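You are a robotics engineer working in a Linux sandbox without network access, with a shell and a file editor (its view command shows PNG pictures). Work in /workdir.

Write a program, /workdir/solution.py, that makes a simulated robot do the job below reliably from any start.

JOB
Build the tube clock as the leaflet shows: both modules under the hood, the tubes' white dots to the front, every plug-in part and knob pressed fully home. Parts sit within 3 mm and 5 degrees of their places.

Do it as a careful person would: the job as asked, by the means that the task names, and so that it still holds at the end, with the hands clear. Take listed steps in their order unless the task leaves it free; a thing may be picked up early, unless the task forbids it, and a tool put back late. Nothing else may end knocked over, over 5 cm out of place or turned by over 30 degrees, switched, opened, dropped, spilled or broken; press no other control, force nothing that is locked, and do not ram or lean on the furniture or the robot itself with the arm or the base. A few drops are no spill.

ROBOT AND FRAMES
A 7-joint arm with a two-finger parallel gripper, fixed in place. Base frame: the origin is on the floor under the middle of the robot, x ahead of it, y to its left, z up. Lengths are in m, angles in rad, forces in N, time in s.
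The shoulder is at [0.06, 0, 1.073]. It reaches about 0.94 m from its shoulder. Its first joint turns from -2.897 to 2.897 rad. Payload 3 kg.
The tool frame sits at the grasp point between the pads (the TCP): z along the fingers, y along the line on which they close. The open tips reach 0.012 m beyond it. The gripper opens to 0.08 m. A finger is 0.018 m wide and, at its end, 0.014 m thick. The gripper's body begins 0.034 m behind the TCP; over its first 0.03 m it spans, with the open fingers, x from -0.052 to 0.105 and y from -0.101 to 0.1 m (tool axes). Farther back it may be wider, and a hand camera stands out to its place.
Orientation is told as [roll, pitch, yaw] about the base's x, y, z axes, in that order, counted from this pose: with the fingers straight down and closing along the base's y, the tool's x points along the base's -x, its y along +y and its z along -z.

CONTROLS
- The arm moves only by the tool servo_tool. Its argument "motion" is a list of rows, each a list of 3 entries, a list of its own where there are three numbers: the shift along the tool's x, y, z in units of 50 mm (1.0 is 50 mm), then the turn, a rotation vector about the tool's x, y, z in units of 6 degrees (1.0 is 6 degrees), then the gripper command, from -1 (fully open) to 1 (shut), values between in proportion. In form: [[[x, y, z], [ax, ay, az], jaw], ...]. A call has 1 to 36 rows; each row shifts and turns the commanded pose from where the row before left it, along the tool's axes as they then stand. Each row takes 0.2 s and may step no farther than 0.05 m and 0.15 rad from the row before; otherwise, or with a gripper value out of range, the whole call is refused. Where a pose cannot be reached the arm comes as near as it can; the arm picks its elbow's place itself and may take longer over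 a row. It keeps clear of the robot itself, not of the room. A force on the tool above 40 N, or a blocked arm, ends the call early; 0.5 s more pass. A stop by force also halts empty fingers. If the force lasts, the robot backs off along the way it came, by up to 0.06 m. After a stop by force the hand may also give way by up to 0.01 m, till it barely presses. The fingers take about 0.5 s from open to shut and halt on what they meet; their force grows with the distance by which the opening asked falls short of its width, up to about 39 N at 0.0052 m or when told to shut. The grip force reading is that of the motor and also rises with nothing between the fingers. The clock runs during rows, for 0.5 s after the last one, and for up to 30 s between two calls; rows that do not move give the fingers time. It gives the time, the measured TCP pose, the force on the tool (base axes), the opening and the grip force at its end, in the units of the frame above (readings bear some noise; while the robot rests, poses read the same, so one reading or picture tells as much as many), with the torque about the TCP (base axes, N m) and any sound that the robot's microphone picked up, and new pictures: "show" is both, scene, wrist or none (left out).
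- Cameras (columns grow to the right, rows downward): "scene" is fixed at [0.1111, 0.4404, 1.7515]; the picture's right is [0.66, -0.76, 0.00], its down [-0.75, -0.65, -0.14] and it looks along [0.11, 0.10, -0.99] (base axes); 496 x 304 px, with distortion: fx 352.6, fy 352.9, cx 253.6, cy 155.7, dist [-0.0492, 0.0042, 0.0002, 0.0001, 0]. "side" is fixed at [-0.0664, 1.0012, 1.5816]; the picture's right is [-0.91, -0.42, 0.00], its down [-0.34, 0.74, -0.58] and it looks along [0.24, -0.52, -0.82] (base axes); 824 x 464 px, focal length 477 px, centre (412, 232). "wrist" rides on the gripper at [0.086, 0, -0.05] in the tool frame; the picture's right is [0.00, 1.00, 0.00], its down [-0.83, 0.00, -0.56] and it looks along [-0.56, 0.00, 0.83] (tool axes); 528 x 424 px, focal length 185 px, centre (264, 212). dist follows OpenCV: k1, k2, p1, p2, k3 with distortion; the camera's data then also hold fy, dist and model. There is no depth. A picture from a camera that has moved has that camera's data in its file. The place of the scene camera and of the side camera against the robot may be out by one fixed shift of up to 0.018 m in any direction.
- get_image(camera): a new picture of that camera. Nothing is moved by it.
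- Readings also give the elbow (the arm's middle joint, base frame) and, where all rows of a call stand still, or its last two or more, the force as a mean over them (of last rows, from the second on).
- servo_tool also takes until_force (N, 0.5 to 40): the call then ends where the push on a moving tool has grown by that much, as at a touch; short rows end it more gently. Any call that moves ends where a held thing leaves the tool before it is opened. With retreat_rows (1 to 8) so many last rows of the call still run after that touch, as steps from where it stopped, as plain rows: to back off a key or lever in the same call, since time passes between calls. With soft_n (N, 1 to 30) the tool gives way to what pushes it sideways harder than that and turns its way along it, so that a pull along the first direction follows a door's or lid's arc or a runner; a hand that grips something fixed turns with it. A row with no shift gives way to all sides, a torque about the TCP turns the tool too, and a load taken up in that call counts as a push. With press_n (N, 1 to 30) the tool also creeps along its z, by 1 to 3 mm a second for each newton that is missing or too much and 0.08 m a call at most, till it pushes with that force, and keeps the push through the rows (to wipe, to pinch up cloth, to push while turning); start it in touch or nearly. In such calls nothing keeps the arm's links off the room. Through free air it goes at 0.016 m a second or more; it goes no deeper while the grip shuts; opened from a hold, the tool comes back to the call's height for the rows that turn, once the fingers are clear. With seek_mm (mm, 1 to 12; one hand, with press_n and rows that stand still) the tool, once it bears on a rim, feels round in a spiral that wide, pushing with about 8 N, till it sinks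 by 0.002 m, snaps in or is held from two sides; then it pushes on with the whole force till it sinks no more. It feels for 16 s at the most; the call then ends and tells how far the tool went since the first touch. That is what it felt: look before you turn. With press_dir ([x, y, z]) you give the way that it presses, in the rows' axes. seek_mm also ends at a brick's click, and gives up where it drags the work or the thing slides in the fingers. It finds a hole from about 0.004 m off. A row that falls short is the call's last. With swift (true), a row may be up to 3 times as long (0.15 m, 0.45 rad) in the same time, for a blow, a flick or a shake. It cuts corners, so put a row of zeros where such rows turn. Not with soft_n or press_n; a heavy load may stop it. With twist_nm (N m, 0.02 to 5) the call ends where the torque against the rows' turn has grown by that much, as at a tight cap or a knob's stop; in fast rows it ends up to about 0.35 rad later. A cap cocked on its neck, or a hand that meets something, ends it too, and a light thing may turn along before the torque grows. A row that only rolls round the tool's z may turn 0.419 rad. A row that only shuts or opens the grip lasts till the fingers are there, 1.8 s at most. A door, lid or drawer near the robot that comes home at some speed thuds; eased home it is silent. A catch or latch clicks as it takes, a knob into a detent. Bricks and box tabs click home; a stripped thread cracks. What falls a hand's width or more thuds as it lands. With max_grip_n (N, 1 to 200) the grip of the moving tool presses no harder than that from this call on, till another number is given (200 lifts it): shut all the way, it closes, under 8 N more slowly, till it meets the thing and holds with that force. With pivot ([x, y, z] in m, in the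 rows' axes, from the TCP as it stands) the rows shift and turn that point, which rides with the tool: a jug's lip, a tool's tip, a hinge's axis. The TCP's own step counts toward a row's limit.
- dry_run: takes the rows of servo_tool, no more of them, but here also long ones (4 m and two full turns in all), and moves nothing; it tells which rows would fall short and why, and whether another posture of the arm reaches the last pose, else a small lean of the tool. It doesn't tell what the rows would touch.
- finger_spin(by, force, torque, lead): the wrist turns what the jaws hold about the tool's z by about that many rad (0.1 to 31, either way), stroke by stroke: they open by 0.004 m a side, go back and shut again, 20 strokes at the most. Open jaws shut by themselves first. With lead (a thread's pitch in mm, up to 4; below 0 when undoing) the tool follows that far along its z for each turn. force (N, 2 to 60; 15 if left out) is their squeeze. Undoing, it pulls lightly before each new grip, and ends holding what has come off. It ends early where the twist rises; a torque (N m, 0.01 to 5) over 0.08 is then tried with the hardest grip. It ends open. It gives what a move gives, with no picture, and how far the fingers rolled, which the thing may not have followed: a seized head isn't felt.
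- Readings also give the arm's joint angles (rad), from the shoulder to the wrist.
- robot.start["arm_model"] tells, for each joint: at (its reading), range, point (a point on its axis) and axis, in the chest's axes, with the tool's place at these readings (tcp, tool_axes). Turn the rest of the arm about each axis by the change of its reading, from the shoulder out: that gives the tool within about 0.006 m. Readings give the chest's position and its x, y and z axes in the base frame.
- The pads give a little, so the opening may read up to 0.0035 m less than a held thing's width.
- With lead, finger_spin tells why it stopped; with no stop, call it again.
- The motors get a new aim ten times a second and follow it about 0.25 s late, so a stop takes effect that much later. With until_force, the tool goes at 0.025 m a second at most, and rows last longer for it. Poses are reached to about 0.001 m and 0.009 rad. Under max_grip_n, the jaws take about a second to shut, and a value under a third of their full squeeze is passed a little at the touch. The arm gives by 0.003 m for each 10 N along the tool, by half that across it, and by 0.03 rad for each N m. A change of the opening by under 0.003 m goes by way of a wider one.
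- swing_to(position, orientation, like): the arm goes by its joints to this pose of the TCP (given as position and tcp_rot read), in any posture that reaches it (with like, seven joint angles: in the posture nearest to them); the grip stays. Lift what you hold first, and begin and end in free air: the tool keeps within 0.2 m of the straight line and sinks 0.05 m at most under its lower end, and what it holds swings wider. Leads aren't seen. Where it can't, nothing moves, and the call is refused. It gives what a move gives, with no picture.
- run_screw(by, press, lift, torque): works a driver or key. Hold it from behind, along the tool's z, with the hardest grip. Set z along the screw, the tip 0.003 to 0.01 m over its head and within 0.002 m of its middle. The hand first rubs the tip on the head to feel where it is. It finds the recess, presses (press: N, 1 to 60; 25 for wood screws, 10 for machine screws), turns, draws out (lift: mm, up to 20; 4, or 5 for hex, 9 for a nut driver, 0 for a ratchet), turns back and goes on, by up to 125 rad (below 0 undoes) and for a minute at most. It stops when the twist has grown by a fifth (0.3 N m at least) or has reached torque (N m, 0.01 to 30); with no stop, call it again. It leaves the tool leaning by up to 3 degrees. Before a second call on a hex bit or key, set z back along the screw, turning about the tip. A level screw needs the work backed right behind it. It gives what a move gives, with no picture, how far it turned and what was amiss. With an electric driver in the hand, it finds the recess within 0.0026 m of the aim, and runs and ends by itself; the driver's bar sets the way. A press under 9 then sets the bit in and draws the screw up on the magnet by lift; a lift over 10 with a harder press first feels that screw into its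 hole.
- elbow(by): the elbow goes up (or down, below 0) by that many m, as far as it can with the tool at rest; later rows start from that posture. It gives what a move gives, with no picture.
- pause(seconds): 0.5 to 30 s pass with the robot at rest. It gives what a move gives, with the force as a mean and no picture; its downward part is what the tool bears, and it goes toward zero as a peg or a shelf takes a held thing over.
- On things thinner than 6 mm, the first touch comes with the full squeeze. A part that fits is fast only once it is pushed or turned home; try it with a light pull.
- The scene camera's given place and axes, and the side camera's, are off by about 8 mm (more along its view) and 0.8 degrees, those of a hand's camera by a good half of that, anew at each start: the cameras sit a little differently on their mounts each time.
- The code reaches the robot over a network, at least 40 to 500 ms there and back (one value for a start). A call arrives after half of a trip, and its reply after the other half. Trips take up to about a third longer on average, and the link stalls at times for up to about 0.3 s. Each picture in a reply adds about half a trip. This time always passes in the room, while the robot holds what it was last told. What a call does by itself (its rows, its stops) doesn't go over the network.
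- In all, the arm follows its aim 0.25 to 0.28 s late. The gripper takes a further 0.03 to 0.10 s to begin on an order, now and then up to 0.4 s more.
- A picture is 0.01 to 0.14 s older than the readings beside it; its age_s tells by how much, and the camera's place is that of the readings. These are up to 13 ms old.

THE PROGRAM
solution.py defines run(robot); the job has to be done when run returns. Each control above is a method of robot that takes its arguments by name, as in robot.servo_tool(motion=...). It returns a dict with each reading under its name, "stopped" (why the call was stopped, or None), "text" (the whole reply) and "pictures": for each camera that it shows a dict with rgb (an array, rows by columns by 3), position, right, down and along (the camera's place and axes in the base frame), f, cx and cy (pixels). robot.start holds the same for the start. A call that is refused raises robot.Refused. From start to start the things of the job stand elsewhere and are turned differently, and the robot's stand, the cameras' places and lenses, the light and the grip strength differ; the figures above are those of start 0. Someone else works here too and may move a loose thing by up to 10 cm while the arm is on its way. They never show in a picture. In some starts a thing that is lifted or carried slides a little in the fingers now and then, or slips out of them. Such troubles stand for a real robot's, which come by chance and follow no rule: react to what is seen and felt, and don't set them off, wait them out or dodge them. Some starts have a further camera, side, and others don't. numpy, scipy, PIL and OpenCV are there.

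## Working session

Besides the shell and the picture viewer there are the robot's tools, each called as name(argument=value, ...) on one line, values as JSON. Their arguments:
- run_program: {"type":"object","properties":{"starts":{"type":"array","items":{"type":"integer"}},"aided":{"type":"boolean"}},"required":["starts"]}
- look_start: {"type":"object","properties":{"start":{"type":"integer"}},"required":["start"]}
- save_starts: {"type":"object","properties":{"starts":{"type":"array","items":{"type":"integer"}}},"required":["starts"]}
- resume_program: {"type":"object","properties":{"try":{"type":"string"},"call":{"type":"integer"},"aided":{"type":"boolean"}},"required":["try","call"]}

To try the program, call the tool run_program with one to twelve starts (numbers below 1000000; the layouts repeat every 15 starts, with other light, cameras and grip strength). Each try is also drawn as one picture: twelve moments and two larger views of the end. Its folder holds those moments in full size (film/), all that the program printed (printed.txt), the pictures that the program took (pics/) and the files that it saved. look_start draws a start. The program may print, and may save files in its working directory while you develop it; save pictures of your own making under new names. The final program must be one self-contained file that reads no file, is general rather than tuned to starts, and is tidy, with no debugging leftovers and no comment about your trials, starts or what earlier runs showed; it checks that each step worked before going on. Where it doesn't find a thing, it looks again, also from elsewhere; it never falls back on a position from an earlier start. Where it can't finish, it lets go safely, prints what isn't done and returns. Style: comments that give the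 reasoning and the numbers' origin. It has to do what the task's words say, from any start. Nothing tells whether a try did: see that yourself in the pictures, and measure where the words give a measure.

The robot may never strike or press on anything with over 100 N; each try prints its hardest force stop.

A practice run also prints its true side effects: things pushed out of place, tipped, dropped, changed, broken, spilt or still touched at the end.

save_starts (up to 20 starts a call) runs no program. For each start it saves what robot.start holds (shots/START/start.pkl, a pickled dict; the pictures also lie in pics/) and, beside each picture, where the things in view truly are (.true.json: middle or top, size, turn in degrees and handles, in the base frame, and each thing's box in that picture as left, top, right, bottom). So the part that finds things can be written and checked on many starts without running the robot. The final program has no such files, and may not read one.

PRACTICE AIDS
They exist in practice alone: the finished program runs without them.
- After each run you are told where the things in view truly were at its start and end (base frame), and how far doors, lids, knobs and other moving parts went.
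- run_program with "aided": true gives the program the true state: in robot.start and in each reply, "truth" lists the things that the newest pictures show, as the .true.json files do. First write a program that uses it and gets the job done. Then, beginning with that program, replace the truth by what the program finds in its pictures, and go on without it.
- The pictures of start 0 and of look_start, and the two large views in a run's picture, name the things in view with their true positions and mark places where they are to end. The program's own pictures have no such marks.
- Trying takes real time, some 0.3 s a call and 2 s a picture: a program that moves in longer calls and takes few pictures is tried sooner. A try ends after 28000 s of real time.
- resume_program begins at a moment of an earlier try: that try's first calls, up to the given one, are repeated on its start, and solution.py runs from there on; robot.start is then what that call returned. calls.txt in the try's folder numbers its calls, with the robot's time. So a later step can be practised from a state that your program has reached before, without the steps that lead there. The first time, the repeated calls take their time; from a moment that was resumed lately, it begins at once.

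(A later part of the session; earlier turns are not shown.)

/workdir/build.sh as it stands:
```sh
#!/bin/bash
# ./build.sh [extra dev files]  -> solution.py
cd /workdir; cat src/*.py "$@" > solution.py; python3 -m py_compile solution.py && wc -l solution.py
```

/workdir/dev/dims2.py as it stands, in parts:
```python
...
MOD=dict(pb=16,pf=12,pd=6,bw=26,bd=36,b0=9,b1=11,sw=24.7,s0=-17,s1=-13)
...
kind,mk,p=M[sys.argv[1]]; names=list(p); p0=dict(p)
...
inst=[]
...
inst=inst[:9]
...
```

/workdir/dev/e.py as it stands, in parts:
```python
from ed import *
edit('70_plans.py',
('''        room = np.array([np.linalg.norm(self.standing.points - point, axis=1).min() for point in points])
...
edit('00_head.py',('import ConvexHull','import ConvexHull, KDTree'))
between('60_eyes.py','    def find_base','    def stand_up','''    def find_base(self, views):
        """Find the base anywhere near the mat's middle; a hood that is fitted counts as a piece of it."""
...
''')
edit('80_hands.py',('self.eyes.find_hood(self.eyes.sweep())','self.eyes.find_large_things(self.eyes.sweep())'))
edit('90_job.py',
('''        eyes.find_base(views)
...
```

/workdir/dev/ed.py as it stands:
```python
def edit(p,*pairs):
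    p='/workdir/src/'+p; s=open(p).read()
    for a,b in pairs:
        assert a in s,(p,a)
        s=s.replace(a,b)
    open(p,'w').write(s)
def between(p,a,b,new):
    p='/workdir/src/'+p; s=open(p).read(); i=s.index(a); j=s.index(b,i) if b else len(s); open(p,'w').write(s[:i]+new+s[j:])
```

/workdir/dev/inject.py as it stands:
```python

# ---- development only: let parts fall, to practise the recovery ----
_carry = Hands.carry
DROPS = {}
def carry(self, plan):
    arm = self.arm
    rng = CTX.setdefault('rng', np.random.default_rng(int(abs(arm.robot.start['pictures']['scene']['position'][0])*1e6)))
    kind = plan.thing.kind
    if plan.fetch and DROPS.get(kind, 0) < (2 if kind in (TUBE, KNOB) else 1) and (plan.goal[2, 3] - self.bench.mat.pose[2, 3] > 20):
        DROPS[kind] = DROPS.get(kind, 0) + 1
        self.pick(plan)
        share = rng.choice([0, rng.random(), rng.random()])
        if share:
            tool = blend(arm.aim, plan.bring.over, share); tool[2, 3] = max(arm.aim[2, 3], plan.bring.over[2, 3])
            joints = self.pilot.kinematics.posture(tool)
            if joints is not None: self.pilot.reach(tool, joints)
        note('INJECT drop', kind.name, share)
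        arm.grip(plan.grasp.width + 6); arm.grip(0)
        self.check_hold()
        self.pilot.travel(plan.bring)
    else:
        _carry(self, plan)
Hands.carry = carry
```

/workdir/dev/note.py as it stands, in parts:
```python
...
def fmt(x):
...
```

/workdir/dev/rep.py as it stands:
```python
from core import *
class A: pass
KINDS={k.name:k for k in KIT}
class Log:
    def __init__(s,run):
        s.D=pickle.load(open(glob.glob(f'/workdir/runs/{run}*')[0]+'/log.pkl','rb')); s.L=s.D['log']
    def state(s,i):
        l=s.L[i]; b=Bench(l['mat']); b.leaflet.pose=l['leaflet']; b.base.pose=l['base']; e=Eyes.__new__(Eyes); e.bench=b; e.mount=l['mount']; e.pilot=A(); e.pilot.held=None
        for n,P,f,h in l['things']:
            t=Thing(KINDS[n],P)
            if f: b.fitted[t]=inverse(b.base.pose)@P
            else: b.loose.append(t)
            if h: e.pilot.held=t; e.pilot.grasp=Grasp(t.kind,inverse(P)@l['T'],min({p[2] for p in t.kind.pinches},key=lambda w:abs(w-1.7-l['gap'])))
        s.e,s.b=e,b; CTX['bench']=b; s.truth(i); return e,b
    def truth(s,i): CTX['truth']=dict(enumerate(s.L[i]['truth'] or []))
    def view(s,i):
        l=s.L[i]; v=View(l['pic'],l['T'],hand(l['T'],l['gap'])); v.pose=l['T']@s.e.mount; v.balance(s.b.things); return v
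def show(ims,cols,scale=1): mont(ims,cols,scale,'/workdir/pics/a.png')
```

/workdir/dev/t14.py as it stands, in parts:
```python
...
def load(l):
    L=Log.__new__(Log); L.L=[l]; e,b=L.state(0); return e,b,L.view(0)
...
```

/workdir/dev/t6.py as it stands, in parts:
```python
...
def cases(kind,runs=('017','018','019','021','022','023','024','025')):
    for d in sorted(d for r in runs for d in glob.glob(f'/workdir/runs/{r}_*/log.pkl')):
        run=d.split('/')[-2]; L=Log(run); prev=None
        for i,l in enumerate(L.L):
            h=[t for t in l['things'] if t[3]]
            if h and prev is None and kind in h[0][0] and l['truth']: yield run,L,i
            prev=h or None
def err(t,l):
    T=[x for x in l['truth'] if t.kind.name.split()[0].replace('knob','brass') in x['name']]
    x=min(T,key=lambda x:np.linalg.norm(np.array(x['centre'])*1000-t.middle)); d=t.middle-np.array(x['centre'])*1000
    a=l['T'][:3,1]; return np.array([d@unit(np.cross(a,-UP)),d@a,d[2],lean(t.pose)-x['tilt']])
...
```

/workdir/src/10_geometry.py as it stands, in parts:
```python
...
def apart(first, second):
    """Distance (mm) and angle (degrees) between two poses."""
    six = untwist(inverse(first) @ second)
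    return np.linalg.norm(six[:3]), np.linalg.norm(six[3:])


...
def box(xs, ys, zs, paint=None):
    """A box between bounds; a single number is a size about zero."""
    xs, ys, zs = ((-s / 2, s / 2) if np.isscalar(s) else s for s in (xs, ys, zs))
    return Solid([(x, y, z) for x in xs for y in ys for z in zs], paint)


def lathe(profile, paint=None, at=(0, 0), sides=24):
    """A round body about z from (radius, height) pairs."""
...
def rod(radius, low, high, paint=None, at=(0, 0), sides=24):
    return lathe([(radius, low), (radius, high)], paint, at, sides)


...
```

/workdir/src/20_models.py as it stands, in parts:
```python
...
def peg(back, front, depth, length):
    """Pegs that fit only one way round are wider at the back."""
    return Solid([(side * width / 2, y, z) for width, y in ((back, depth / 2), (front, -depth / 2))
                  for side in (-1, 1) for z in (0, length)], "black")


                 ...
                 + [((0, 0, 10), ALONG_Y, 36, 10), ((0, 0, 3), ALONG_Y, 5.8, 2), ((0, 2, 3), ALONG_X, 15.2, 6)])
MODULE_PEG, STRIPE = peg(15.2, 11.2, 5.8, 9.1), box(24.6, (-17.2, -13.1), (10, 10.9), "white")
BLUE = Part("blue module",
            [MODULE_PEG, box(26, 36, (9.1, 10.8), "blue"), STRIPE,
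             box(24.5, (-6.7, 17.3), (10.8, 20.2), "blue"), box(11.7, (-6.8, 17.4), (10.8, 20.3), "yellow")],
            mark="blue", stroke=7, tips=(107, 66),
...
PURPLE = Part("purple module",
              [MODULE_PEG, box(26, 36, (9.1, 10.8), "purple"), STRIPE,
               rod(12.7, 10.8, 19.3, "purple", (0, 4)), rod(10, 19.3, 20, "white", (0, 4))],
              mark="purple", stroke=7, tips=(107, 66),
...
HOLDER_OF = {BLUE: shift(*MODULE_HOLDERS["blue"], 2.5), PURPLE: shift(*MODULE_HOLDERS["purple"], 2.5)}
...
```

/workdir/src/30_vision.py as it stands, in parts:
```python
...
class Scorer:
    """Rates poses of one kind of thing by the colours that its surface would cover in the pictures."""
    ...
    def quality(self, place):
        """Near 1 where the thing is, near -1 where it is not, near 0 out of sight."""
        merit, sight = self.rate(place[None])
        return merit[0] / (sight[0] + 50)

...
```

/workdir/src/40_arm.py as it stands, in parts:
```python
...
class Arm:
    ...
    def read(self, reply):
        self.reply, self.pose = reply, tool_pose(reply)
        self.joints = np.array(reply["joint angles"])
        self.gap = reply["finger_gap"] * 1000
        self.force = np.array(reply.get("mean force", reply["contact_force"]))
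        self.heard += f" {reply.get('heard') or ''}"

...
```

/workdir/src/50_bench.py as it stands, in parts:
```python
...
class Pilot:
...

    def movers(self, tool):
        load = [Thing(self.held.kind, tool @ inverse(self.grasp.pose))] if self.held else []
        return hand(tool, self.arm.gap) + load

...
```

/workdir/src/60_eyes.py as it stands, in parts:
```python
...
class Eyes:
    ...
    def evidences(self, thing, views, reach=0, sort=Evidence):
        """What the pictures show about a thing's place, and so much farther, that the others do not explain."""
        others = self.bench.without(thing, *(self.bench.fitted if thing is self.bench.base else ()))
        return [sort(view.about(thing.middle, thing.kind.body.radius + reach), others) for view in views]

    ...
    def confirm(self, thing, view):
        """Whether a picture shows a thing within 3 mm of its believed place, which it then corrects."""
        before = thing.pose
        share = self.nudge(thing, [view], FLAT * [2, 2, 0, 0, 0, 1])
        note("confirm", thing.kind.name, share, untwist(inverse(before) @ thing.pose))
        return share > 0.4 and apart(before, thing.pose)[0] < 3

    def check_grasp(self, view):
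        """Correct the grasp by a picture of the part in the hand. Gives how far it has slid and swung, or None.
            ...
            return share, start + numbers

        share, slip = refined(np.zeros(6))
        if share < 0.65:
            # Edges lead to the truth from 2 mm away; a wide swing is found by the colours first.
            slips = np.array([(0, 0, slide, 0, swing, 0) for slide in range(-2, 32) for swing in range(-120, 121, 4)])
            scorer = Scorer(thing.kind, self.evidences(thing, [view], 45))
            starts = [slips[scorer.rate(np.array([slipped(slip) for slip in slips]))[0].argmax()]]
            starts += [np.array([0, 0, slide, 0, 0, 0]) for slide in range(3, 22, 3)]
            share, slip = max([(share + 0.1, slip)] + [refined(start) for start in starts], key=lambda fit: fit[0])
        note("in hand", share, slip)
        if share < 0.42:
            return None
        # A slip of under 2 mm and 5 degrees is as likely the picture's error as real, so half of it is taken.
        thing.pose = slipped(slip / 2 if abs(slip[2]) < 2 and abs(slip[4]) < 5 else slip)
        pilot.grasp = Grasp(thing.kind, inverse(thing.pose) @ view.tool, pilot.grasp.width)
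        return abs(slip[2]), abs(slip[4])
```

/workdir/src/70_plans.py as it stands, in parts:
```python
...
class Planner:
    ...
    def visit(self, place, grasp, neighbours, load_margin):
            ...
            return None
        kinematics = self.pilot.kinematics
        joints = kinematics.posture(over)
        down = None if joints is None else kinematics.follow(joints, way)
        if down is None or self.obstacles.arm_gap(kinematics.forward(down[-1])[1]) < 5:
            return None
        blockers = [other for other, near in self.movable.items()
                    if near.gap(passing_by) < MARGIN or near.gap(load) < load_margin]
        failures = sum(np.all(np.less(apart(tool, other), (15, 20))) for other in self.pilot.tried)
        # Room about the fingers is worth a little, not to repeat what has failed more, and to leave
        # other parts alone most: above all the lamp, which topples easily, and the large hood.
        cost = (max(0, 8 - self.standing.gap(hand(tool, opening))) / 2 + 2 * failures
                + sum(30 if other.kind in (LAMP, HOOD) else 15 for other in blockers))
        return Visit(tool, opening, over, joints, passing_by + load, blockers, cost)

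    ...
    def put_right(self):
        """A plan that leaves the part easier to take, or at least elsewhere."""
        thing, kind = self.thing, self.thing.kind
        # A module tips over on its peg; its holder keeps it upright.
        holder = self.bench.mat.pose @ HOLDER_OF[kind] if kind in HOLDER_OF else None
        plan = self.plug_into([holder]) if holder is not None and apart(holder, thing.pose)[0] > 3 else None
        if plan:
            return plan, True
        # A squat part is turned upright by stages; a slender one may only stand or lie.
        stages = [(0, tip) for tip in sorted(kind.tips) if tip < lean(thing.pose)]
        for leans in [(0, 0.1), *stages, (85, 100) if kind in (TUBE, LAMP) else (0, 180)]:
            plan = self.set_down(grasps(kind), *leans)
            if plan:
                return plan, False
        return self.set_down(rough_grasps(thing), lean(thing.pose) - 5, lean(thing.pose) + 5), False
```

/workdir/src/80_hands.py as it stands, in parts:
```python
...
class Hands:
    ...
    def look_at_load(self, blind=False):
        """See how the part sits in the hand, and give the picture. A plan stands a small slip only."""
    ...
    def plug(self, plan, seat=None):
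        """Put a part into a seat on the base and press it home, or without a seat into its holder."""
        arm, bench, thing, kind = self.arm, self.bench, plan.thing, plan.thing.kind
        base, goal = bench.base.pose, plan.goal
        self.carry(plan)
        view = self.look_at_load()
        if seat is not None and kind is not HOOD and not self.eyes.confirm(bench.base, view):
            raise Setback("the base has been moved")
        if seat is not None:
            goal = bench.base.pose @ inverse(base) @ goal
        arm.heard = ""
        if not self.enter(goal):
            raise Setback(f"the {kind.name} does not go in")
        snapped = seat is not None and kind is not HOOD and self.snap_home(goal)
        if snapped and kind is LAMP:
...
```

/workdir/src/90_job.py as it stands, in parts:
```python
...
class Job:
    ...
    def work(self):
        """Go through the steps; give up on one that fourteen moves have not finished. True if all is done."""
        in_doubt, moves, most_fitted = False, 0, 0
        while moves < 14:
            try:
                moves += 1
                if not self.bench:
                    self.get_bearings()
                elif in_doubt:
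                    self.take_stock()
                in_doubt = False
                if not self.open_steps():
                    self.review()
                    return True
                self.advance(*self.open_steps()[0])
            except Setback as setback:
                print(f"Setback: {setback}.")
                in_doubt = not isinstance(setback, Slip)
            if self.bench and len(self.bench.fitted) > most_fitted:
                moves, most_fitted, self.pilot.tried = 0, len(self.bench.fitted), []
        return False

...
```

View /workdir/pics/a.png

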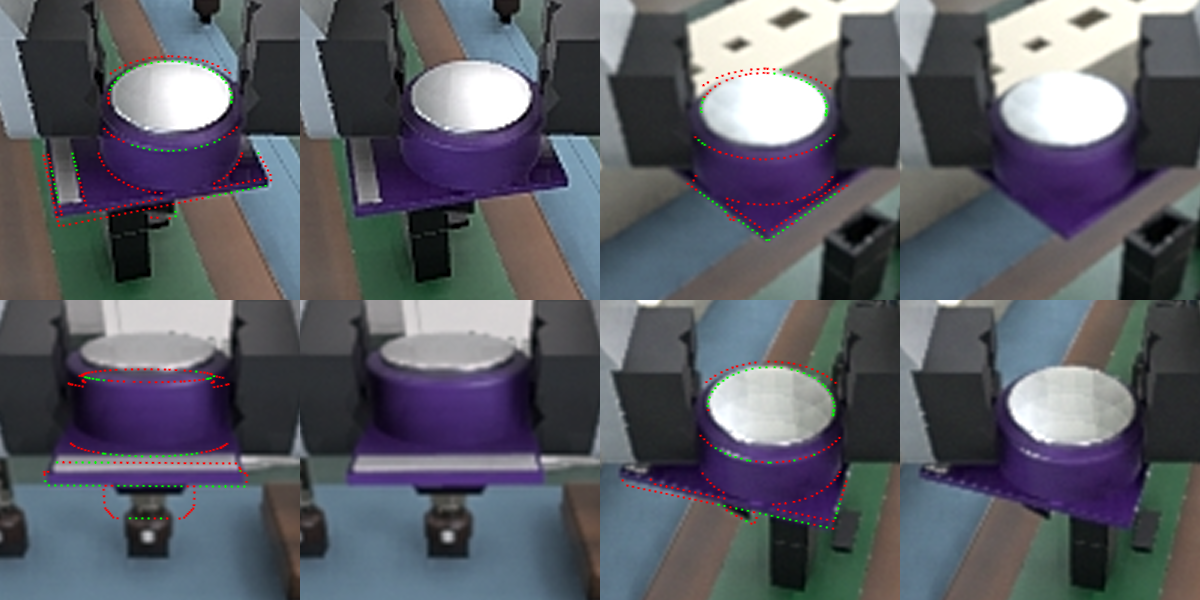

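```bash
cd /workdir/dev && cat dims2.py; python3 - <<'EOF'
import pickle,glob
D=pickle.load(open('/workdir/runs/023_start77/log.pkl','rb'))
print([t for t in D['log'][83]['truth'] if 'purple' in t['name']])
EOF
```

```text
from rep import *
import sys
def mk_blue(p): return [peg2(p), box(p['bw'], p['bd'], (p['b0'], p['b1']), "blue"), box(p['sw'], (p['s0'], p['s1']), (p['b1']-.5, p['b1']+.1), "white"),
   box(p['w'], (p['y0'], p['y1']), (p['b1'], p['h']), "blue"), box(p['yw'], (p['y0']-.1, p['y1']+.1), (p['b1'], p['h']+.1), "yellow")]
def mk_purple(p): return [peg2(p), box(p['bw'], p['bd'], (p['b0'], p['b1']), "purple"), box(p['sw'], (p['s0'], p['s1']), (p['b1']-.5, p['b1']+.1), "white"),
   rod(p['r'], p['b1'], p['h'], "purple", (0, p['y'])), rod(p['r2'], p['h'], p['h2'], "white", (0, p['y']))]
def peg2(p): return Solid([(s*w/2,y,z) for w,y in ((p['pb'],p['pd']/2),(p['pf'],-p['pd']/2)) for s in (-1,1) for z in (0,p['b0'])],"black")
def mk_tube(p): return [peg2(p), lathe([(p['r'], p['b0']), (p['r'], p['z1']), (p['r2'], p['z2'])], "brown"), box(p['dw'], (-p['r']-.3, -11), (p['d0'], p['d1']), "white"),
   rod(p['ra'], p['a0'], p['a1'], "anode"), rod(p['rm'], p['a1'], p['a1']+.6, "mica")]
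def mk_lamp(p): return [peg2(p), lathe([(p['r'], p['b0']), (p['r'], p['z1']), (p['r2'], p['z2'])], "brown"), ball(p['rb'], p['h1'], "orange"), ball(p['rb'], p['h2'], "orange")]
def mk_knob(p): return [rod(p['r'], 0, p['h'], "brass")]
MOD=dict(pb=16,pf=12,pd=6,bw=26,bd=36,b0=9,b1=11,sw=24.7,s0=-17,s1=-13)
M={'blue':(BLUE,mk_blue,dict(MOD,w=24.7,y0=-6.7,y1=16.7,h=21,yw=11.5)),'purple':(PURPLE,mk_purple,dict(MOD,r=12.5,h=19,y=4,r2=10,h2=20)),
 'tube':(TUBE,mk_tube,dict(pb=14.4,pf=10,pd=6,b0=8,r=12,z1=17.6,r2=10.3,z2=19,dw=4.6,d0=11.3,d1=15.9,ra=7.8,a0=27,a1=55.7,rm=8.1)),
 'lamp':(LAMP,mk_lamp,dict(pb=6,pf=6,pd=4,b0=8,r=8,z1=17.5,r2=6.5,z2=19,rb=3,h1=33.6,h2=46.9)),'knob':(KNOB,mk_knob,dict(r=10.1,h=16))}
kind,mk,p=M[sys.argv[1]]; names=list(p); p0=dict(p)
def true_of(l,P):
    T=[t for t in (l['truth'] or []) if kind.name.split()[0].replace('knob','brass') in t['name']]
    m=apply(P,kind.body.middle); 
    return min([(np.linalg.norm(np.array(t['centre'])*1000-m),abs(t['tilt']-lean(P))) for t in T],default=(99,99))
inst=[]
for run in sys.argv[2:]:
    L=Log(run); seen=[]
    for j,l in enumerate(L.L):
        for n,P,f,h in l['things']:
            if n!=kind.name or f or h or any(apart(P,Q)[0]<3 for Q in seen): continue
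            if j+1<len(L.L):
                nx=[Q for n2,Q,f2,h2 in L.L[j+1]['things'] if n2==n and apart(P,Q)[0]<3 and not h2]
                if nx: P=nx[0]
            seen.append(P); obs=[]
            for i in range(max(j-3,0),len(L.L)):
                li=L.L[i]; e,b=L.state(max(i,j)); eye=(li['T']@e.mount)[:3,3]
                me=[t for t in b.loose if t.kind is kind and apart(t.pose,P)[0]<3 and t is not e.pilot.held]
                if me:
                    if np.linalg.norm(eye-me[0].middle)<215 and true_of(li,P)[0]<2.5: me[0].pose=P; obs.append((L.view(i),b.things,me[0],P,False))
                else:
                    t=e.pilot.held
                    if t and t.kind is kind and true_of(li,t.pose)[0]<1.7 and true_of(li,t.pose)[1]<1.5: obs.append((L.view(i),b.things,t,t.pose,True))
                    break
            if len(obs)>=3: inst.append(obs[:3]+obs[3:][-3:])
inst=inst[:9]
print(len(inst),'instances',[(len(o),sum(x[4] for x in o)) for o in inst])
D=np.zeros((len(inst),12)); N=len(names)
def pose_of(k,o,d): return o[3]@twist(d[:6])@(twist(d[6:]) if o[4] else np.eye(4))
for it,reach in enumerate((4,3,2,2,2)):
    K=Kind('k',mk(p)); ver=lambda q:[s.points for s in mk(q)]
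    V0=ver(p); dV=[[(a-b)/.05 for a,b in zip(ver(dict(p,**{n:p[n]+.05})),V0)] for n in names]
    idx=np.vstack([s.edges[:,:2] for s in K.looks.solids]); dE=np.array([[d[o][ix] for o,ix in zip(K.looks.owner,idx)] for d in dV])
    J=[];r=[];w=[]
    for k,obs in enumerate(inst):
        for o in obs:
            v,things,t=o[:3]; t.kind=K; t.pose=pose_of(k,o,D[k]); e=Edges(v,t,things,reach)
            if not len(e.points): continue
            a,b=K.looks.ends[:,0],K.looks.ends[:,1]; s=np.clip(((e.points[:,None]-a)*(b-a)).sum(2)/((b-a)**2).sum(1),0,1)
            dist=np.linalg.norm(a+s[...,None]*(b-a)-e.points[:,None],axis=2)+(K.looks.owner!=e.owner[:,None]); ei=dist.argmin(1); s=s[np.arange(len(ei)),ei][:,None]
            m=e.misfit(); j=np.zeros((len(m),N+D.size)); pts=e.points
            for q in range(N): e.points=pts+.01*(dE[q,ei,0]*(1-s)+dE[q,ei,1]*s); j[:,q]=(e.misfit()-m)/.01
            e.points=pts
            for q in range(12): t.pose=pose_of(k,o,D[k]+.01*np.eye(12)[q]); j[:,N+12*k+q]=(e.misfit()-m)/.01
            J.append(j);r.append(m);w.append(e.weight/2)
    J,r,w=np.vstack(J),np.concatenate(r),np.concatenate(w)
    x=np.r_[[p[n]-p0[n] for n in names],D.ravel()]; sp=np.r_[[.7]*N,np.tile([1,1,.5,2,2,3,.15,.3,.15,.3,.3,1],len(inst))]; c=np.zeros(len(x))
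    for tol in np.geomspace(reach,1,5):
        tr=w**2/(1+((r+J@c)/tol)**2)**2; H=(J.T*tr)@J+np.diag(sp**-2.); c=-np.linalg.solve(H,(J.T*tr)@r+x/sp**2)
    for q,n in enumerate(names): p[n]+=c[q]
    D+=c[N:].reshape(D.shape); print('share',np.mean((abs(r)<1)&(w>0)).round(3),end=' ')
sd=np.sqrt(np.diag(np.linalg.inv(H)))
print('\n'+' '.join(f"{n}={p[n]:.1f}({p0[n]:g},±{sd[q]:.1f})" for q,n in enumerate(names)))
print('z/tilt',[(round((inverse(Log(sys.argv[2]).L[-1]['mat'])@np.eye(4))[2,2]*(pose_of(k,o[0],D[k])[2,3]-750),1),round(lean(pose_of(k,o[0],D[k])))) for k,o in enumerate(inst)])
[{'name': 'purple timer module', 'centre': [0.029, 0.659, 0.858], 'size': [0.026, 0.036, 0.02], 'yaw': -45.0, 'tilt': 2, 'foot_top_z': [0.848, 0.869]}]
```

```bash
cd /workdir/dev && python3 - <<'EOF'
s=open('dims2.py').read()
s=s.replace('''rod(p['r'], p['b1'], p['h'], "purple", (0, p['y'])), rod(p['r2'], p['h'], p['h2'], "white", (0, p['y']))]''',
 '''lathe([(p['r'], p['b1']), (p['r'], p['h0']), (p['r1'], p['h'])], "purple", (0, p['y'])), lathe([(p['r2'], p['h']-.3),(p['r3'], p['h2'])], "white", (0, p['y'])), box(p['cw'],p['cd'],(p['c0'],p['b0']),"black")]''')
s=s.replace("dict(MOD,r=12.5,h=19,y=4,r2=10,h2=20)","dict(MOD,r=12.7,h0=18,r1=11.4,h=19.5,y=4,r2=10,r3=9.7,h2=20,cw=17,cd=7,c0=7)")
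s=s.replace("inst=inst[:9]","inst=inst[::max(1,len(inst)//16)][:18]")
open('dims3.py','w').write(s)
EOF
OMP_NUM_THREADS=1 timeout 560 python3 dims3.py purple 022_start52 019_start42 023_start77 019_start35 023_start82 023_start76 022_start73 022_start59
```

```text
18 instances [(6, 0), (6, 1), (6, 0), (6, 0), (5, 1), (6, 0), (6, 0), (4, 0), (4, 0), (5, 1), (4, 0), (5, 1), (6, 1), (6, 0), (6, 0), (5, 1), (4, 0), (5, 1)]
share 0.55 share 0.651 share 0.662 share 0.672 share 0.662 
pb=14.6(16,±0.1) pf=10.5(12,±0.2) pd=5.0(6,±0.1) bw=26.0(26,±0.1) bd=36.2(36,±0.1) b0=9.0(9,±0.1) b1=10.3(11,±0.1) sw=24.5(24.7,±0.1) s0=-17.2(-17,±0.1) s1=-13.0(-13,±0.1) r=12.4(12.7,±0.0) h0=18.2(18,±0.1) r1=10.0(11.4,±0.0) h=19.4(19.5,±0.1) y=4.0(4,±0.0) r2=10.1(10,±0.0) r3=10.1(9.7,±0.0) h2=19.6(20,±0.1) cw=17.3(17,±0.1) cd=7.3(7,±0.1) c0=6.9(7,±0.2)
z/tilt [(np.float64(2.7), 1), (np.float64(0.7), 0), (np.float64(2.0), 0), (np.float64(1.6), 31), (np.float64(6.8), 47), (np.float64(2.6), 1), (np.float64(2.8), 1), (np.float64(14.4), 95), (np.float64(5.8), 55), (np.float64(1.8), 30), (np.float64(26.4), 1), (np.float64(2.1), 30), (np.float64(2.0), 30), (np.float64(2.4), 1), (np.float64(20.0), 180), (np.float64(20.3), 178), (np.float64(20.0), 179), (np.float64(20.4), 104)]
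```

```bash
cd /workdir/dev && cp ../src/20_models.py /tmp/20_models.bak && cat > t20.py <<'EOF'
from t6 import *
core.note=lambda *a: out.append(a)
for kind in sys.argv[1:]:
    E=[];S=[];B=[]
    for run,L,i in cases(kind):
        e,b=L.state(i); v=L.view(i); t=e.pilot.held; l=L.L[i]; out=[]
        B.append(err(t,l)); r=e.check_grasp(v); E.append(err(t,l)); S.append(out[0][1])
        if np.abs(E[-1][:3]).max()>1.6 or abs(E[-1][3])>3.5 or S[-1]<.55: print(run,i,fmt(B[-1]),'->',fmt(E[-1]),fmt(S[-1]),fmt(out[0][2]))
    print(kind,len(E),'share',np.percentile(S,[0,10,50,90]),'|err| med',np.median(np.abs(E),axis=0),'before',np.median(np.abs(B),axis=0),'p90',np.percentile(np.abs(E),90,axis=0))
EOF
OMP_NUM_THREADS=1 python3 t20.py purple blue > /tmp/a.txt & 
sleep 3; python3 - <<'EOF'
from ed import *
edit('20_models.py',
('''MODULE_PEG, STRIPE = peg(15.2, 11.2, 5.8, 9.1), box(24.6, (-17.2, -13.1), (10, 10.9), "white")''',
 '''# Both modules have a peg with a collar under their board, and a stripe along its front.
MODULE_TRIM = [peg(15.2, 11.2, 5.8, 7), box(17.2, 7.2, (7, 9.1), "black"), box(24.6, (-17.2, -13.1), (10, 10.7), "white")]'''),
('''[MODULE_PEG, box(26, 36, (9.1, 10.8), "blue"), STRIPE,
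             box(24.5, (-6.7, 17.3), (10.8, 20.2), "blue"), box(11.7, (-6.8, 17.4), (10.8, 20.3), "yellow")]''',
'''[*MODULE_TRIM, box(26, 36, (9.1, 10.6), "blue"),
             box(24.5, (-6.7, 17.3), (10.6, 20.2), "blue"), box(11.7, (-6.8, 17.4), (10.6, 20.3), "yellow")]'''),
('''[MODULE_PEG, box(26, 36, (9.1, 10.8), "purple"), STRIPE,
               rod(12.7, 10.8, 19.3, "purple", (0, 4)), rod(10, 19.3, 20, "white", (0, 4))]''',
'''[*MODULE_TRIM, box(26, 36, (9.1, 10.6), "purple"),
               lathe([(12.5, 10.6), (12.5, 18.1), (10.4, 19.5)], "purple", (0, 4)), rod(10.1, 19.2, 19.8, "white", (0, 4))]'''))
EOF
OMP_NUM_THREADS=1 python3 t20.py purple blue > /tmp/b.txt; wait; cat /tmp/a.txt; echo; cat /tmp/b.txt
```

```text
017_start4 52 (1.1 0.2 2.6 -2.7) -> (0.5 0.1 -20.1 -1.3) 0.42 (0 -0.3 2.1 0.3 -1.8 -0.1)
019_start35 41 (-0.3 -0.1 -0.6 -2.7) -> (-0.5 -0.1 -0.4 -1.3) 0.54 (0 -0.1 -0.1 -0.4 -2.9 0.3)
019_start42 41 (-0.08 -0.25 -0.15 0.26) -> (0 -0.2 -0.1 1) 0.50 (0 0.1 -0.2 0.1 1.6 0.1)
022_start52 42 (1.4 -0.2 3.1 -0.8) -> (1.3 0.1 0.1 -0.6) 0.44 (0 0.2 3 0 -0.5 0.2)
023_start76 127 (0.1 -0.1 -0.9 -0.2) -> (0 0 -0.9 -1.2) 0.47 (0 0.1 -0.1 -0.2 -2.1 0)
023_start76 132 (0.6 0 -0.3 -0.7) -> (0.7 0.1 2.1 -4.2) 0.62 (0 0.1 -2.6 -0.2 3.6 0.6)
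023_start76 153 (0 0.1 0.9 1) -> (0 0.2 1 1) 0.53 (0 0.2 -0.11 0 0.04 -0.1)
023_start77 83 (1.3 0 -1.9 -1.6) -> (2 0 -2.7 6.4) 0.43 (0 0.1 1.4 0.2 8.2 0)
023_start77 91 (-0.5 0.2 -0.8 -0.7) -> (-0.5 0.2 -1 -0.8) 0.52 (0 0 0.3 -0.1 -0.5 0)
023_start82 174 (-6.3 -0.5 2.1 -50.7) -> (1.1 -0.6 1.7 -3.6) 0.54 (0 -0.1 3.6 0.3 47.2 0)
023_start82 199 (-0.8 -0.1 2.3 -0.6) -> (-0.8 -0.1 -0.5 -0.5) 0.50 (0 0 2.8 0.1 0.2 0)
purple 38 share [0.42 0.49 0.63 0.72] |err| med [0.42 0.16 0.47 0.8 ] before [0.37 0.17 0.48 0.67] p90 [0.81 0.45 1.36 1.79]
019_start33 39 (-0.6 -0.6 2.5 -4.9) -> (-0.8 -0.4 1.7 -3.9) 0.71 (0 0.4 1.8 -1 -2.1 0.9)
023_start77 55 (-1.4 0.4 2.9 -3.9) -> (-1.6 0.6 -3.1 -2.6) 0.81 (0 0.1 6.2 0.1 -1.6 -0.3)
023_start82 63 (0.3 -0.3 -0.2 -3.9) -> (0.3 -0.4 0 -3.7) 0.58 (0 -0.2 -0.3 0.5 -0.8 -0.4)
blue 32 share [0.58 0.71 0.76 0.86] |err| med [0.38 0.26 0.29 1.16] before [0.32 0.27 0.47 0.66] p90 [0.91 0.56 0.94 2.96]

017_start4 52 (1.1 0.2 2.5 -2.7) -> (1.5 0.2 -1.4 0.7) 0.52 (0 0 4.2 1 3.9 -0.1)
019_start42 41 (-0.08 -0.25 -0.25 0.26) -> (0 -0.2 -0.1 0.7) 0.54 (0 0.2 -0.3 0.1 1 0.1)
022_start52 42 (1.4 -0.2 3 -0.8) -> (1.6 0 0.4 0.9) 0.52 (0 0.1 2.6 -0.2 1.8 0.4)
023_start76 127 (0.2 -0.1 -0.8 -0.2) -> (0.1 0 -0.8 -1) 0.45 (0 0.1 -0.2 -0.3 -1.7 0)
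023_start76 132 (0.5 0 -0.3 -0.7) -> (0.6 0.1 2.1 -4.1) 0.72 (0 0.2 -2.6 -0.2 3.5 0.6)
023_start77 83 (1.3 0 -2 -1.6) -> (1.7 0 -2.3 4.2) 0.46 (0 0 0.7 0.3 6 0)
023_start82 174 (-6.3 -0.5 2 -50.7) -> (1.3 -0.7 1.6 -0.7) 0.64 (0 -0.1 4 0 50 0.2)
purple 38 share [0.45 0.53 0.7  0.74] |err| med [0.39 0.18 0.45 0.69] before [0.37 0.17 0.56 0.67] p90 [0.95 0.44 1.26 2.07]
019_start33 39 (-0.6 -0.6 2.5 -4.9) -> (-0.8 -0.4 1.7 -3.9) 0.73 (0 0.4 1.7 -1 -2.1 0.9)
023_start77 55 (-1.4 0.4 2.9 -3.9) -> (-2.4 0.6 -2.1 2.4) 0.66 (0.1 0.1 5.6 -0.1 -6.6 -0.1)
023_start82 63 (0.3 -0.3 -0.2 -3.9) -> (0.3 -0.4 0 -3.7) 0.58 (0 -0.1 -0.4 0.5 -0.6 -0.4)
blue 32 share [0.58 0.67 0.77 0.86] |err| med [0.35 0.26 0.27 1.1 ] before [0.32 0.27 0.47 0.66] p90 [0.91 0.56 0.98 3.07]
```

```bash
cd /workdir/dev && python3 - <<'EOF'
from ed import *
edit('60_eyes.py',
('''        return share > 0.4 and apart(before, thing.pose)[0] < 3
''','''        # Sheen on a module's board can hide most of its edges; its colours then have to vouch for it.
        shows = share > 0.4 or (thing.kind in HOLDER_OF
                                and Scorer(thing.kind, self.evidences(thing, [view])).quality(thing.pose) > 0.2)
        return shows and apart(before, thing.pose)[0] < 3
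'''),
("for slide in range(3, 22, 3)]","for slide in (-3, *range(3, 22, 3))]"))
edit('70_plans.py',
('''        failures = sum(np.all(np.less(apart(tool, other), (15, 20))) for other in self.pilot.tried)
''',''),
("/ 2 + 2 * failures","/ 2 + 2 * self.pilot.tries_at(tool)"),
('''        if plan:
            return plan, True
''','''        if plan and (plan.fetch or self.pilot.tries_at(plan.bring.tool) < 2):
            return plan, True
'''))
edit('50_bench.py',
('''    def movers(self, tool):
''','''    def tries_at(self, tool):
        return sum(np.all(np.less(apart(tool, other), (15, 20))) for other in self.tried)

    def movers(self, tool):
'''))
edit('80_hands.py',
('''        view = self.look_at_load()
        if seat is not None and kind''','''        view = self.look_at_load(blind=seat is None)
        if seat is not None and kind'''))
edit('90_job.py',
('give up on one that fourteen moves have not finished','give up on one that 24 moves have not finished'),
('while moves < 14','while moves < 24'),
('except Setback as setback','except (Setback, self.robot.Refused) as setback'))
EOF
OMP_NUM_THREADS=1 python3 t20.py purple > /tmp/b.txt & OMP_NUM_THREADS=1 timeout 500 python3 mc.py blue 1 20 | tail -8; wait; cat /tmp/b.txt
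```

```text
13 ok   35 <blue (-14.8 -15.1 6.5) t59.3 y67.4 30>37 FIT 4s
14 ok   59 <blue (268.8 -112.2 20.3) t180.0 y-92.1 95>94 40>31 holder FIT 34s
15 ok   35 <blue (-62.6 4.5 6.6) t59.4 y113.7 R55>59 FIT 5s
16 ok   33 <blue (224.9 -43.5 20.3) t180.0 y23.3 105>180 105>94 40>31 holder FIT 30s
17 ok   4 <blue (269.2 -131.1 13.8) t94.5 y-37.4 35>59 0>30 FIT 11s
18 ok   35 <blue (256.1 -87.6 20.3) t180.0 y94.3 105>180 105>94 20>30 holder FIT 26s
19 ok   33 <blue (249 -110.7 20.3) t180.0 y175.4 100>94 35>59 knob:0>0 FIT 7s
20 ok   35 <blue (206.5 -44.9 20.3) t180.0 y-111.1 105>94 20>30 holder FIT 24s
017_start4 52 (1.1 0.2 2.5 -2.7) -> (1.5 0.2 -1.4 0.7) 0.52 (0 0 4.2 1 3.9 -0.1)
019_start42 41 (-0.08 -0.25 -0.25 0.26) -> (0 -0.2 -0.1 0.7) 0.54 (0 0.2 -0.3 0.1 1 0.1)
022_start52 42 (1.4 -0.2 3 -0.8) -> (1.6 0 0.4 0.9) 0.52 (0 0.1 2.6 -0.2 1.8 0.4)
023_start76 127 (0.2 -0.1 -0.8 -0.2) -> (0.1 0 -0.8 -1) 0.45 (0 0.1 -0.2 -0.3 -1.7 0)
023_start76 132 (0.5 0 -0.3 -0.7) -> (0.6 0.1 2.1 -4.1) 0.72 (0 0.2 -2.6 -0.2 3.5 0.6)
023_start82 174 (-6.3 -0.5 2 -50.7) -> (1.3 -0.7 1.6 -0.7) 0.64 (0 -0.1 4 0 50 0.2)
purple 38 share [0.45 0.58 0.7  0.74] |err| med [0.39 0.18 0.45 0.68] before [0.37 0.17 0.56 0.67] p90 [0.95 0.44 1.08 1.43]
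```

```bash
cd /workdir && ./build.sh dev/note.py dev/inject.py
```

```text
2183 solution.py
```

run_program(starts=[91,98,101,104], aided=true)

```text
start 91: the program ran to its end; ended at 2675 s after 950 calls; force stops 0; side effects: none; picture: runs/024_start91/film.png
truly, at the start (base frame, m): clock hood middle [0.269, 0.368, 0.766], turned -45.0 degrees; blue power module middle [0.417, 0.198, 0.762], turned -45.0 degrees; purple timer module middle [0.099, 0.516, 0.762], turned -45.0 degrees; number tube middle [0.156, 0.679, 0.786], turned -45.0 degrees; number tube middle [0.205, 0.629, 0.786], turned -45.0 degrees; number tube middle [0.53, 0.304, 0.786], turned -45.0 degrees; number tube middle [0.58, 0.255, 0.786], turned -45.0 degrees; colon lamp middle [0.12, 0.637, 0.779], turned -89.0 degrees; brass knob middle [0.092, 0.615, 0.758], turned -45.0 degrees; brass knob middle [0.495, 0.212, 0.758], turned -45.0 degrees; clock board middle [0.318, 0.417, 0.75], turned -45.0 degrees; clock base middle [0.361, 0.46, 0.783], turned -45.0 degrees
truly, at the end (base frame, m): clock hood middle [0.36, 0.46, 0.788], turned -45.0 degrees; blue power module middle [0.281, 0.539, 0.786], turned -45.0 degrees; purple timer module middle [0.44, 0.381, 0.786], turned -46.0 degrees; number tube middle [0.156, 0.679, 0.786], turned -45.0 degrees; number tube middle [0.205, 0.629, 0.786], turned -45.0 degrees; number tube middle [0.493, 0.14, 0.784], turned 104.0 degrees; number tube middle [0.58, 0.255, 0.786], turned -45.0 degrees; colon lamp middle [0.231, 0.596, 0.757], turned -44.0 degrees; brass knob middle [0.092, 0.615, 0.758], turned -45.0 degrees; brass knob middle [0.495, 0.212, 0.758], turned -45.0 degrees; clock board middle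 [0.318, 0.417, 0.75], turned -45.0 degrees; clock base middle [0.361, 0.46, 0.783], turned -45.0 degrees; clock leaflet middle [0.632, 0.564, 0.873], turned -35.0 degrees
Setback: the blue module is not in the hand.
Setback: the blue module has slid by 4 mm and swung by 2 degrees.
Setback: the blue module is not in the hand.
Setback: the purple module is not in the hand.
Setback: the hood is not in the hand.
Setback: the colon lamp is not in the hand.
Setback: a colon lamp is not in sight.
Setback: there is no way to take a colon lamp.
Setback: there is no way to take a colon lamp.
Setback: there is no way to take a colon lamp.
Setback: there is no way to take a colon lamp.
Setback: there is no way to take a colon lamp.
Setback: there is no way to take a colon lamp.
Setback: there is no way to take a colon lamp.
Setback: there is no way to take a colon lamp.
Setback: there is no way to take a colon lamp.
Setback: there is no way to take a colon lamp.
Setback: there is no way to take a colon lamp.
Setback: there is no way to take a colon lamp.
Setback: there is no way to take a colon lamp.
Setback: there is no way to take a colon lamp.
Setback: there is no way to take a colon lamp.
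Setback: there is no way to take a colon lamp.
Setback: there is no way to take a colon lamp.
Setback: there is no way to take a colon lamp.
Setback: there is no way to take a colon lamp.
Setback: there is no way to take a colon lamp.
Setback: there is no way to take a colon lamp.
Setback: there is no way to take a colon lamp.
Not done: 1 x colon lamp, 4 x number tube, 2 x knob.

start 98: the program ran to its end; ended at 2212 s after 1034 calls; force stops 0; side effects: none; picture: runs/024_start98/film.png
truly, at the start (base frame, m): clock hood middle [0.163, 0.474, 0.766], turned -45.0 degrees; blue power module middle [0.331, 0.313, 0.76], turned -149.0 degrees; purple timer module middle [0.001, 0.655, 0.76], turned -83.0 degrees; number tube middle [0.093, 0.825, 0.761], turned -54.0 degrees; number tube middle [0.099, 0.735, 0.786], turned -45.0 degrees; number tube middle [0.424, 0.41, 0.786], turned -45.0 degrees; number tube middle [0.474, 0.361, 0.786], turned -45.0 degrees; colon lamp middle [0.077, 0.663, 0.779], turned 141.0 degrees; brass knob middle [-0.013, 0.73, 0.758], turned -36.0 degrees; brass knob middle [0.389, 0.318, 0.758], turned -45.0 degrees; clock base middle [0.255, 0.566, 0.783], turned -45.0 degrees; clock board middle [0.212, 0.523, 0.75], turned -45.0 degrees
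truly, at the end (base frame, m): clock hood middle [0.255, 0.566, 0.788], turned -45.0 degrees; blue power module middle [0.176, 0.645, 0.786], turned -45.0 degrees; purple timer module middle [0.334, 0.487, 0.786], turned -45.0 degrees; number tube middle [0.279, 0.542, 0.83], turned -46.0 degrees; number tube middle [0.305, 0.515, 0.831], turned -45.0 degrees; number tube middle [0.204, 0.617, 0.83], turned -45.0 degrees; number tube middle [0.231, 0.59, 0.83], turned -45.0 degrees; colon lamp middle [0.255, 0.566, 0.825], turned -45.0 degrees; brass knob middle [0.153, 0.668, 0.814], turned 154.0 degrees; brass knob middle [0.356, 0.464, 0.814], turned -132.0 degrees; clock base middle [0.255, 0.566, 0.783], turned -45.0 degrees; clock board middle [0.212, 0.523, 0.75], turned -45.0 degrees; clock leaflet middle [0.441, 0.766, 0.873], turned -37.0 degrees
Setback: the blue module is not in the hand.
Setback: the blue module has slid by 10 mm and swung by 1 degrees.
Setback: the purple module is not in the hand.
Setback: the hood is not in the hand.
Setback: the colon lamp is not in the hand.
Setback: the number tube is not in the hand.
Setback: the number tube is not in the hand.
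Setback: the knob is not in the hand.
Setback: the knob is not in the hand.
The clock is built.

start 101: the program ran to its end; ended at 2431 s after 1150 calls; force stops 0; side effects: none; picture: runs/024_start101/film.png
truly, at the start (base frame, m): clock hood middle [0.233, 0.544, 0.766], turned -45.0 degrees; blue power module middle [0.382, 0.375, 0.762], turned -45.0 degrees; purple timer module middle [0.064, 0.693, 0.762], turned -45.0 degrees; number tube middle [0.12, 0.856, 0.786], turned -45.0 degrees; number tube middle [0.17, 0.806, 0.786], turned -45.0 degrees; number tube middle [0.495, 0.481, 0.786], turned -45.0 degrees; number tube middle [0.544, 0.431, 0.786], turned -45.0 degrees; colon lamp middle [0.025, 0.745, 0.779], turned -129.0 degrees; brass knob middle [0.057, 0.792, 0.758], turned -45.0 degrees; brass knob middle [0.46, 0.389, 0.758], turned -45.0 degrees
truly, at the end (base frame, m): clock hood middle [0.325, 0.636, 0.788], turned -45.0 degrees; blue power module middle [0.246, 0.715, 0.786], turned -45.0 degrees; purple timer module middle [0.404, 0.557, 0.786], turned -45.0 degrees; number tube middle [0.349, 0.612, 0.83], turned -45.0 degrees; number tube middle [0.301, 0.66, 0.83], turned -45.0 degrees; number tube middle [0.376, 0.585, 0.83], turned -45.0 degrees; number tube middle [0.274, 0.687, 0.83], turned -45.0 degrees; colon lamp middle [0.325, 0.636, 0.825], turned 134.0 degrees; brass knob middle [0.223, 0.738, 0.814], turned -113.0 degrees; brass knob middle [0.427, 0.534, 0.814], turned -17.0 degrees; clock base middle [0.325, 0.636, 0.783], turned -45.0 degrees; clock board middle [0.283, 0.594, 0.75], turned -45.0 degrees; clock leaflet middle [0.538, 0.836, 0.873], turned -38.0 degrees
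Setback: the blue module is not in the hand.
Setback: the purple module is not in the hand.
Setback: the hood is not in the hand.
Setback: the colon lamp has slid by 9 mm and swung by 3 degrees.
Setback: the colon lamp is not in the hand.
Setback: the colon lamp has slid by 10 mm and swung by 1 degrees.
Setback: the number tube is not in the hand.
Setback: something has been moved.
Setback: the number tube has slid by 9 mm and swung by 6 degrees.
Setback: the knob is not in the hand.
Setback: the knob is not in the hand.
The clock is built.

start 104: the program ran to its end; ended at 2342 s after 903 calls; force stops 0; side effects: none; picture: runs/024_start104/film.png
truly, at the start (base frame, m): clock hood middle [0.163, 0.403, 0.766], turned -45.0 degrees; blue power module middle [0.311, 0.233, 0.762], turned -45.0 degrees; purple timer module middle [-0.007, 0.551, 0.762], turned -45.0 degrees; number tube middle [0.049, 0.714, 0.786], turned -45.0 degrees; number tube middle [0.099, 0.665, 0.786], turned -45.0 degrees; number tube middle [0.424, 0.339, 0.786], turned -45.0 degrees; number tube middle [0.447, 0.236, 0.761], turned -32.0 degrees; colon lamp middle [0.112, 0.736, 0.779], turned 4.0 degrees; brass knob middle [-0.014, 0.651, 0.758], turned -45.0 degrees; brass knob middle [0.389, 0.247, 0.758], turned -45.0 degrees; clock board middle [0.212, 0.453, 0.75], turned -45.0 degrees; clock base middle [0.255, 0.495, 0.783], turned -45.0 degrees
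truly, at the end (base frame, m): clock hood middle [0.132, 0.43, 0.766], turned -45.0 degrees; blue power module middle [0.175, 0.574, 0.786], turned -45.0 degrees; purple timer module middle [0.334, 0.416, 0.786], turned -45.0 degrees; number tube middle [0.05, 0.714, 0.786], turned -45.0 degrees; number tube middle [0.099, 0.665, 0.786], turned -45.0 degrees; number tube middle [0.424, 0.339, 0.786], turned -45.0 degrees; number tube middle [0.447, 0.236, 0.761], turned -32.0 degrees; colon lamp middle [0.112, 0.736, 0.779], turned 4.0 degrees; brass knob middle [-0.014, 0.651, 0.758], turned -45.0 degrees; brass knob middle [0.389, 0.247, 0.758], turned -45.0 degrees; clock board middle [0.212, 0.453, 0.75], turned -45.0 degrees; clock base middle [0.255, 0.495, 0.783], turned -45.0 degrees
Setback: the blue module is not in the hand.
Setback: the purple module is not in the hand.
Setback: the hood is not in the hand.
Setback: the hood does not show in the hand as it should.
Setback: the hood has slid by 29 mm and swung by 0 degrees.
Setback: the hood does not show in the hand as it should.
Setback: the hood is not in the hand.
Setback: the hood has slid by 25 mm and swung by 1 degrees.
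Setback: the hood has slid by 29 mm and swung by 0 degrees.
Setback: the hood has slid by 26 mm and swung by 1 degrees.
Setback: the hood is not in the hand.
Setback: the hood does not show in the hand as it should.
Setback: the hood does not show in the hand as it should.
Setback: the hood has slid by 28 mm and swung by 0 degrees.
Setback: the hood has slid by 29 mm and swung by 0 degrees.
Setback: the hood has slid by 26 mm and swung by 1 degrees.
Setback: the hood is not in the hand.
Setback: the hood does not show in the hand as it should.
Setback: the hood has slid by 26 mm and swung by 1 degrees.
Not done: 1 x hood, 1 x colon lamp, 4 x number tube, 2 x knob.
```

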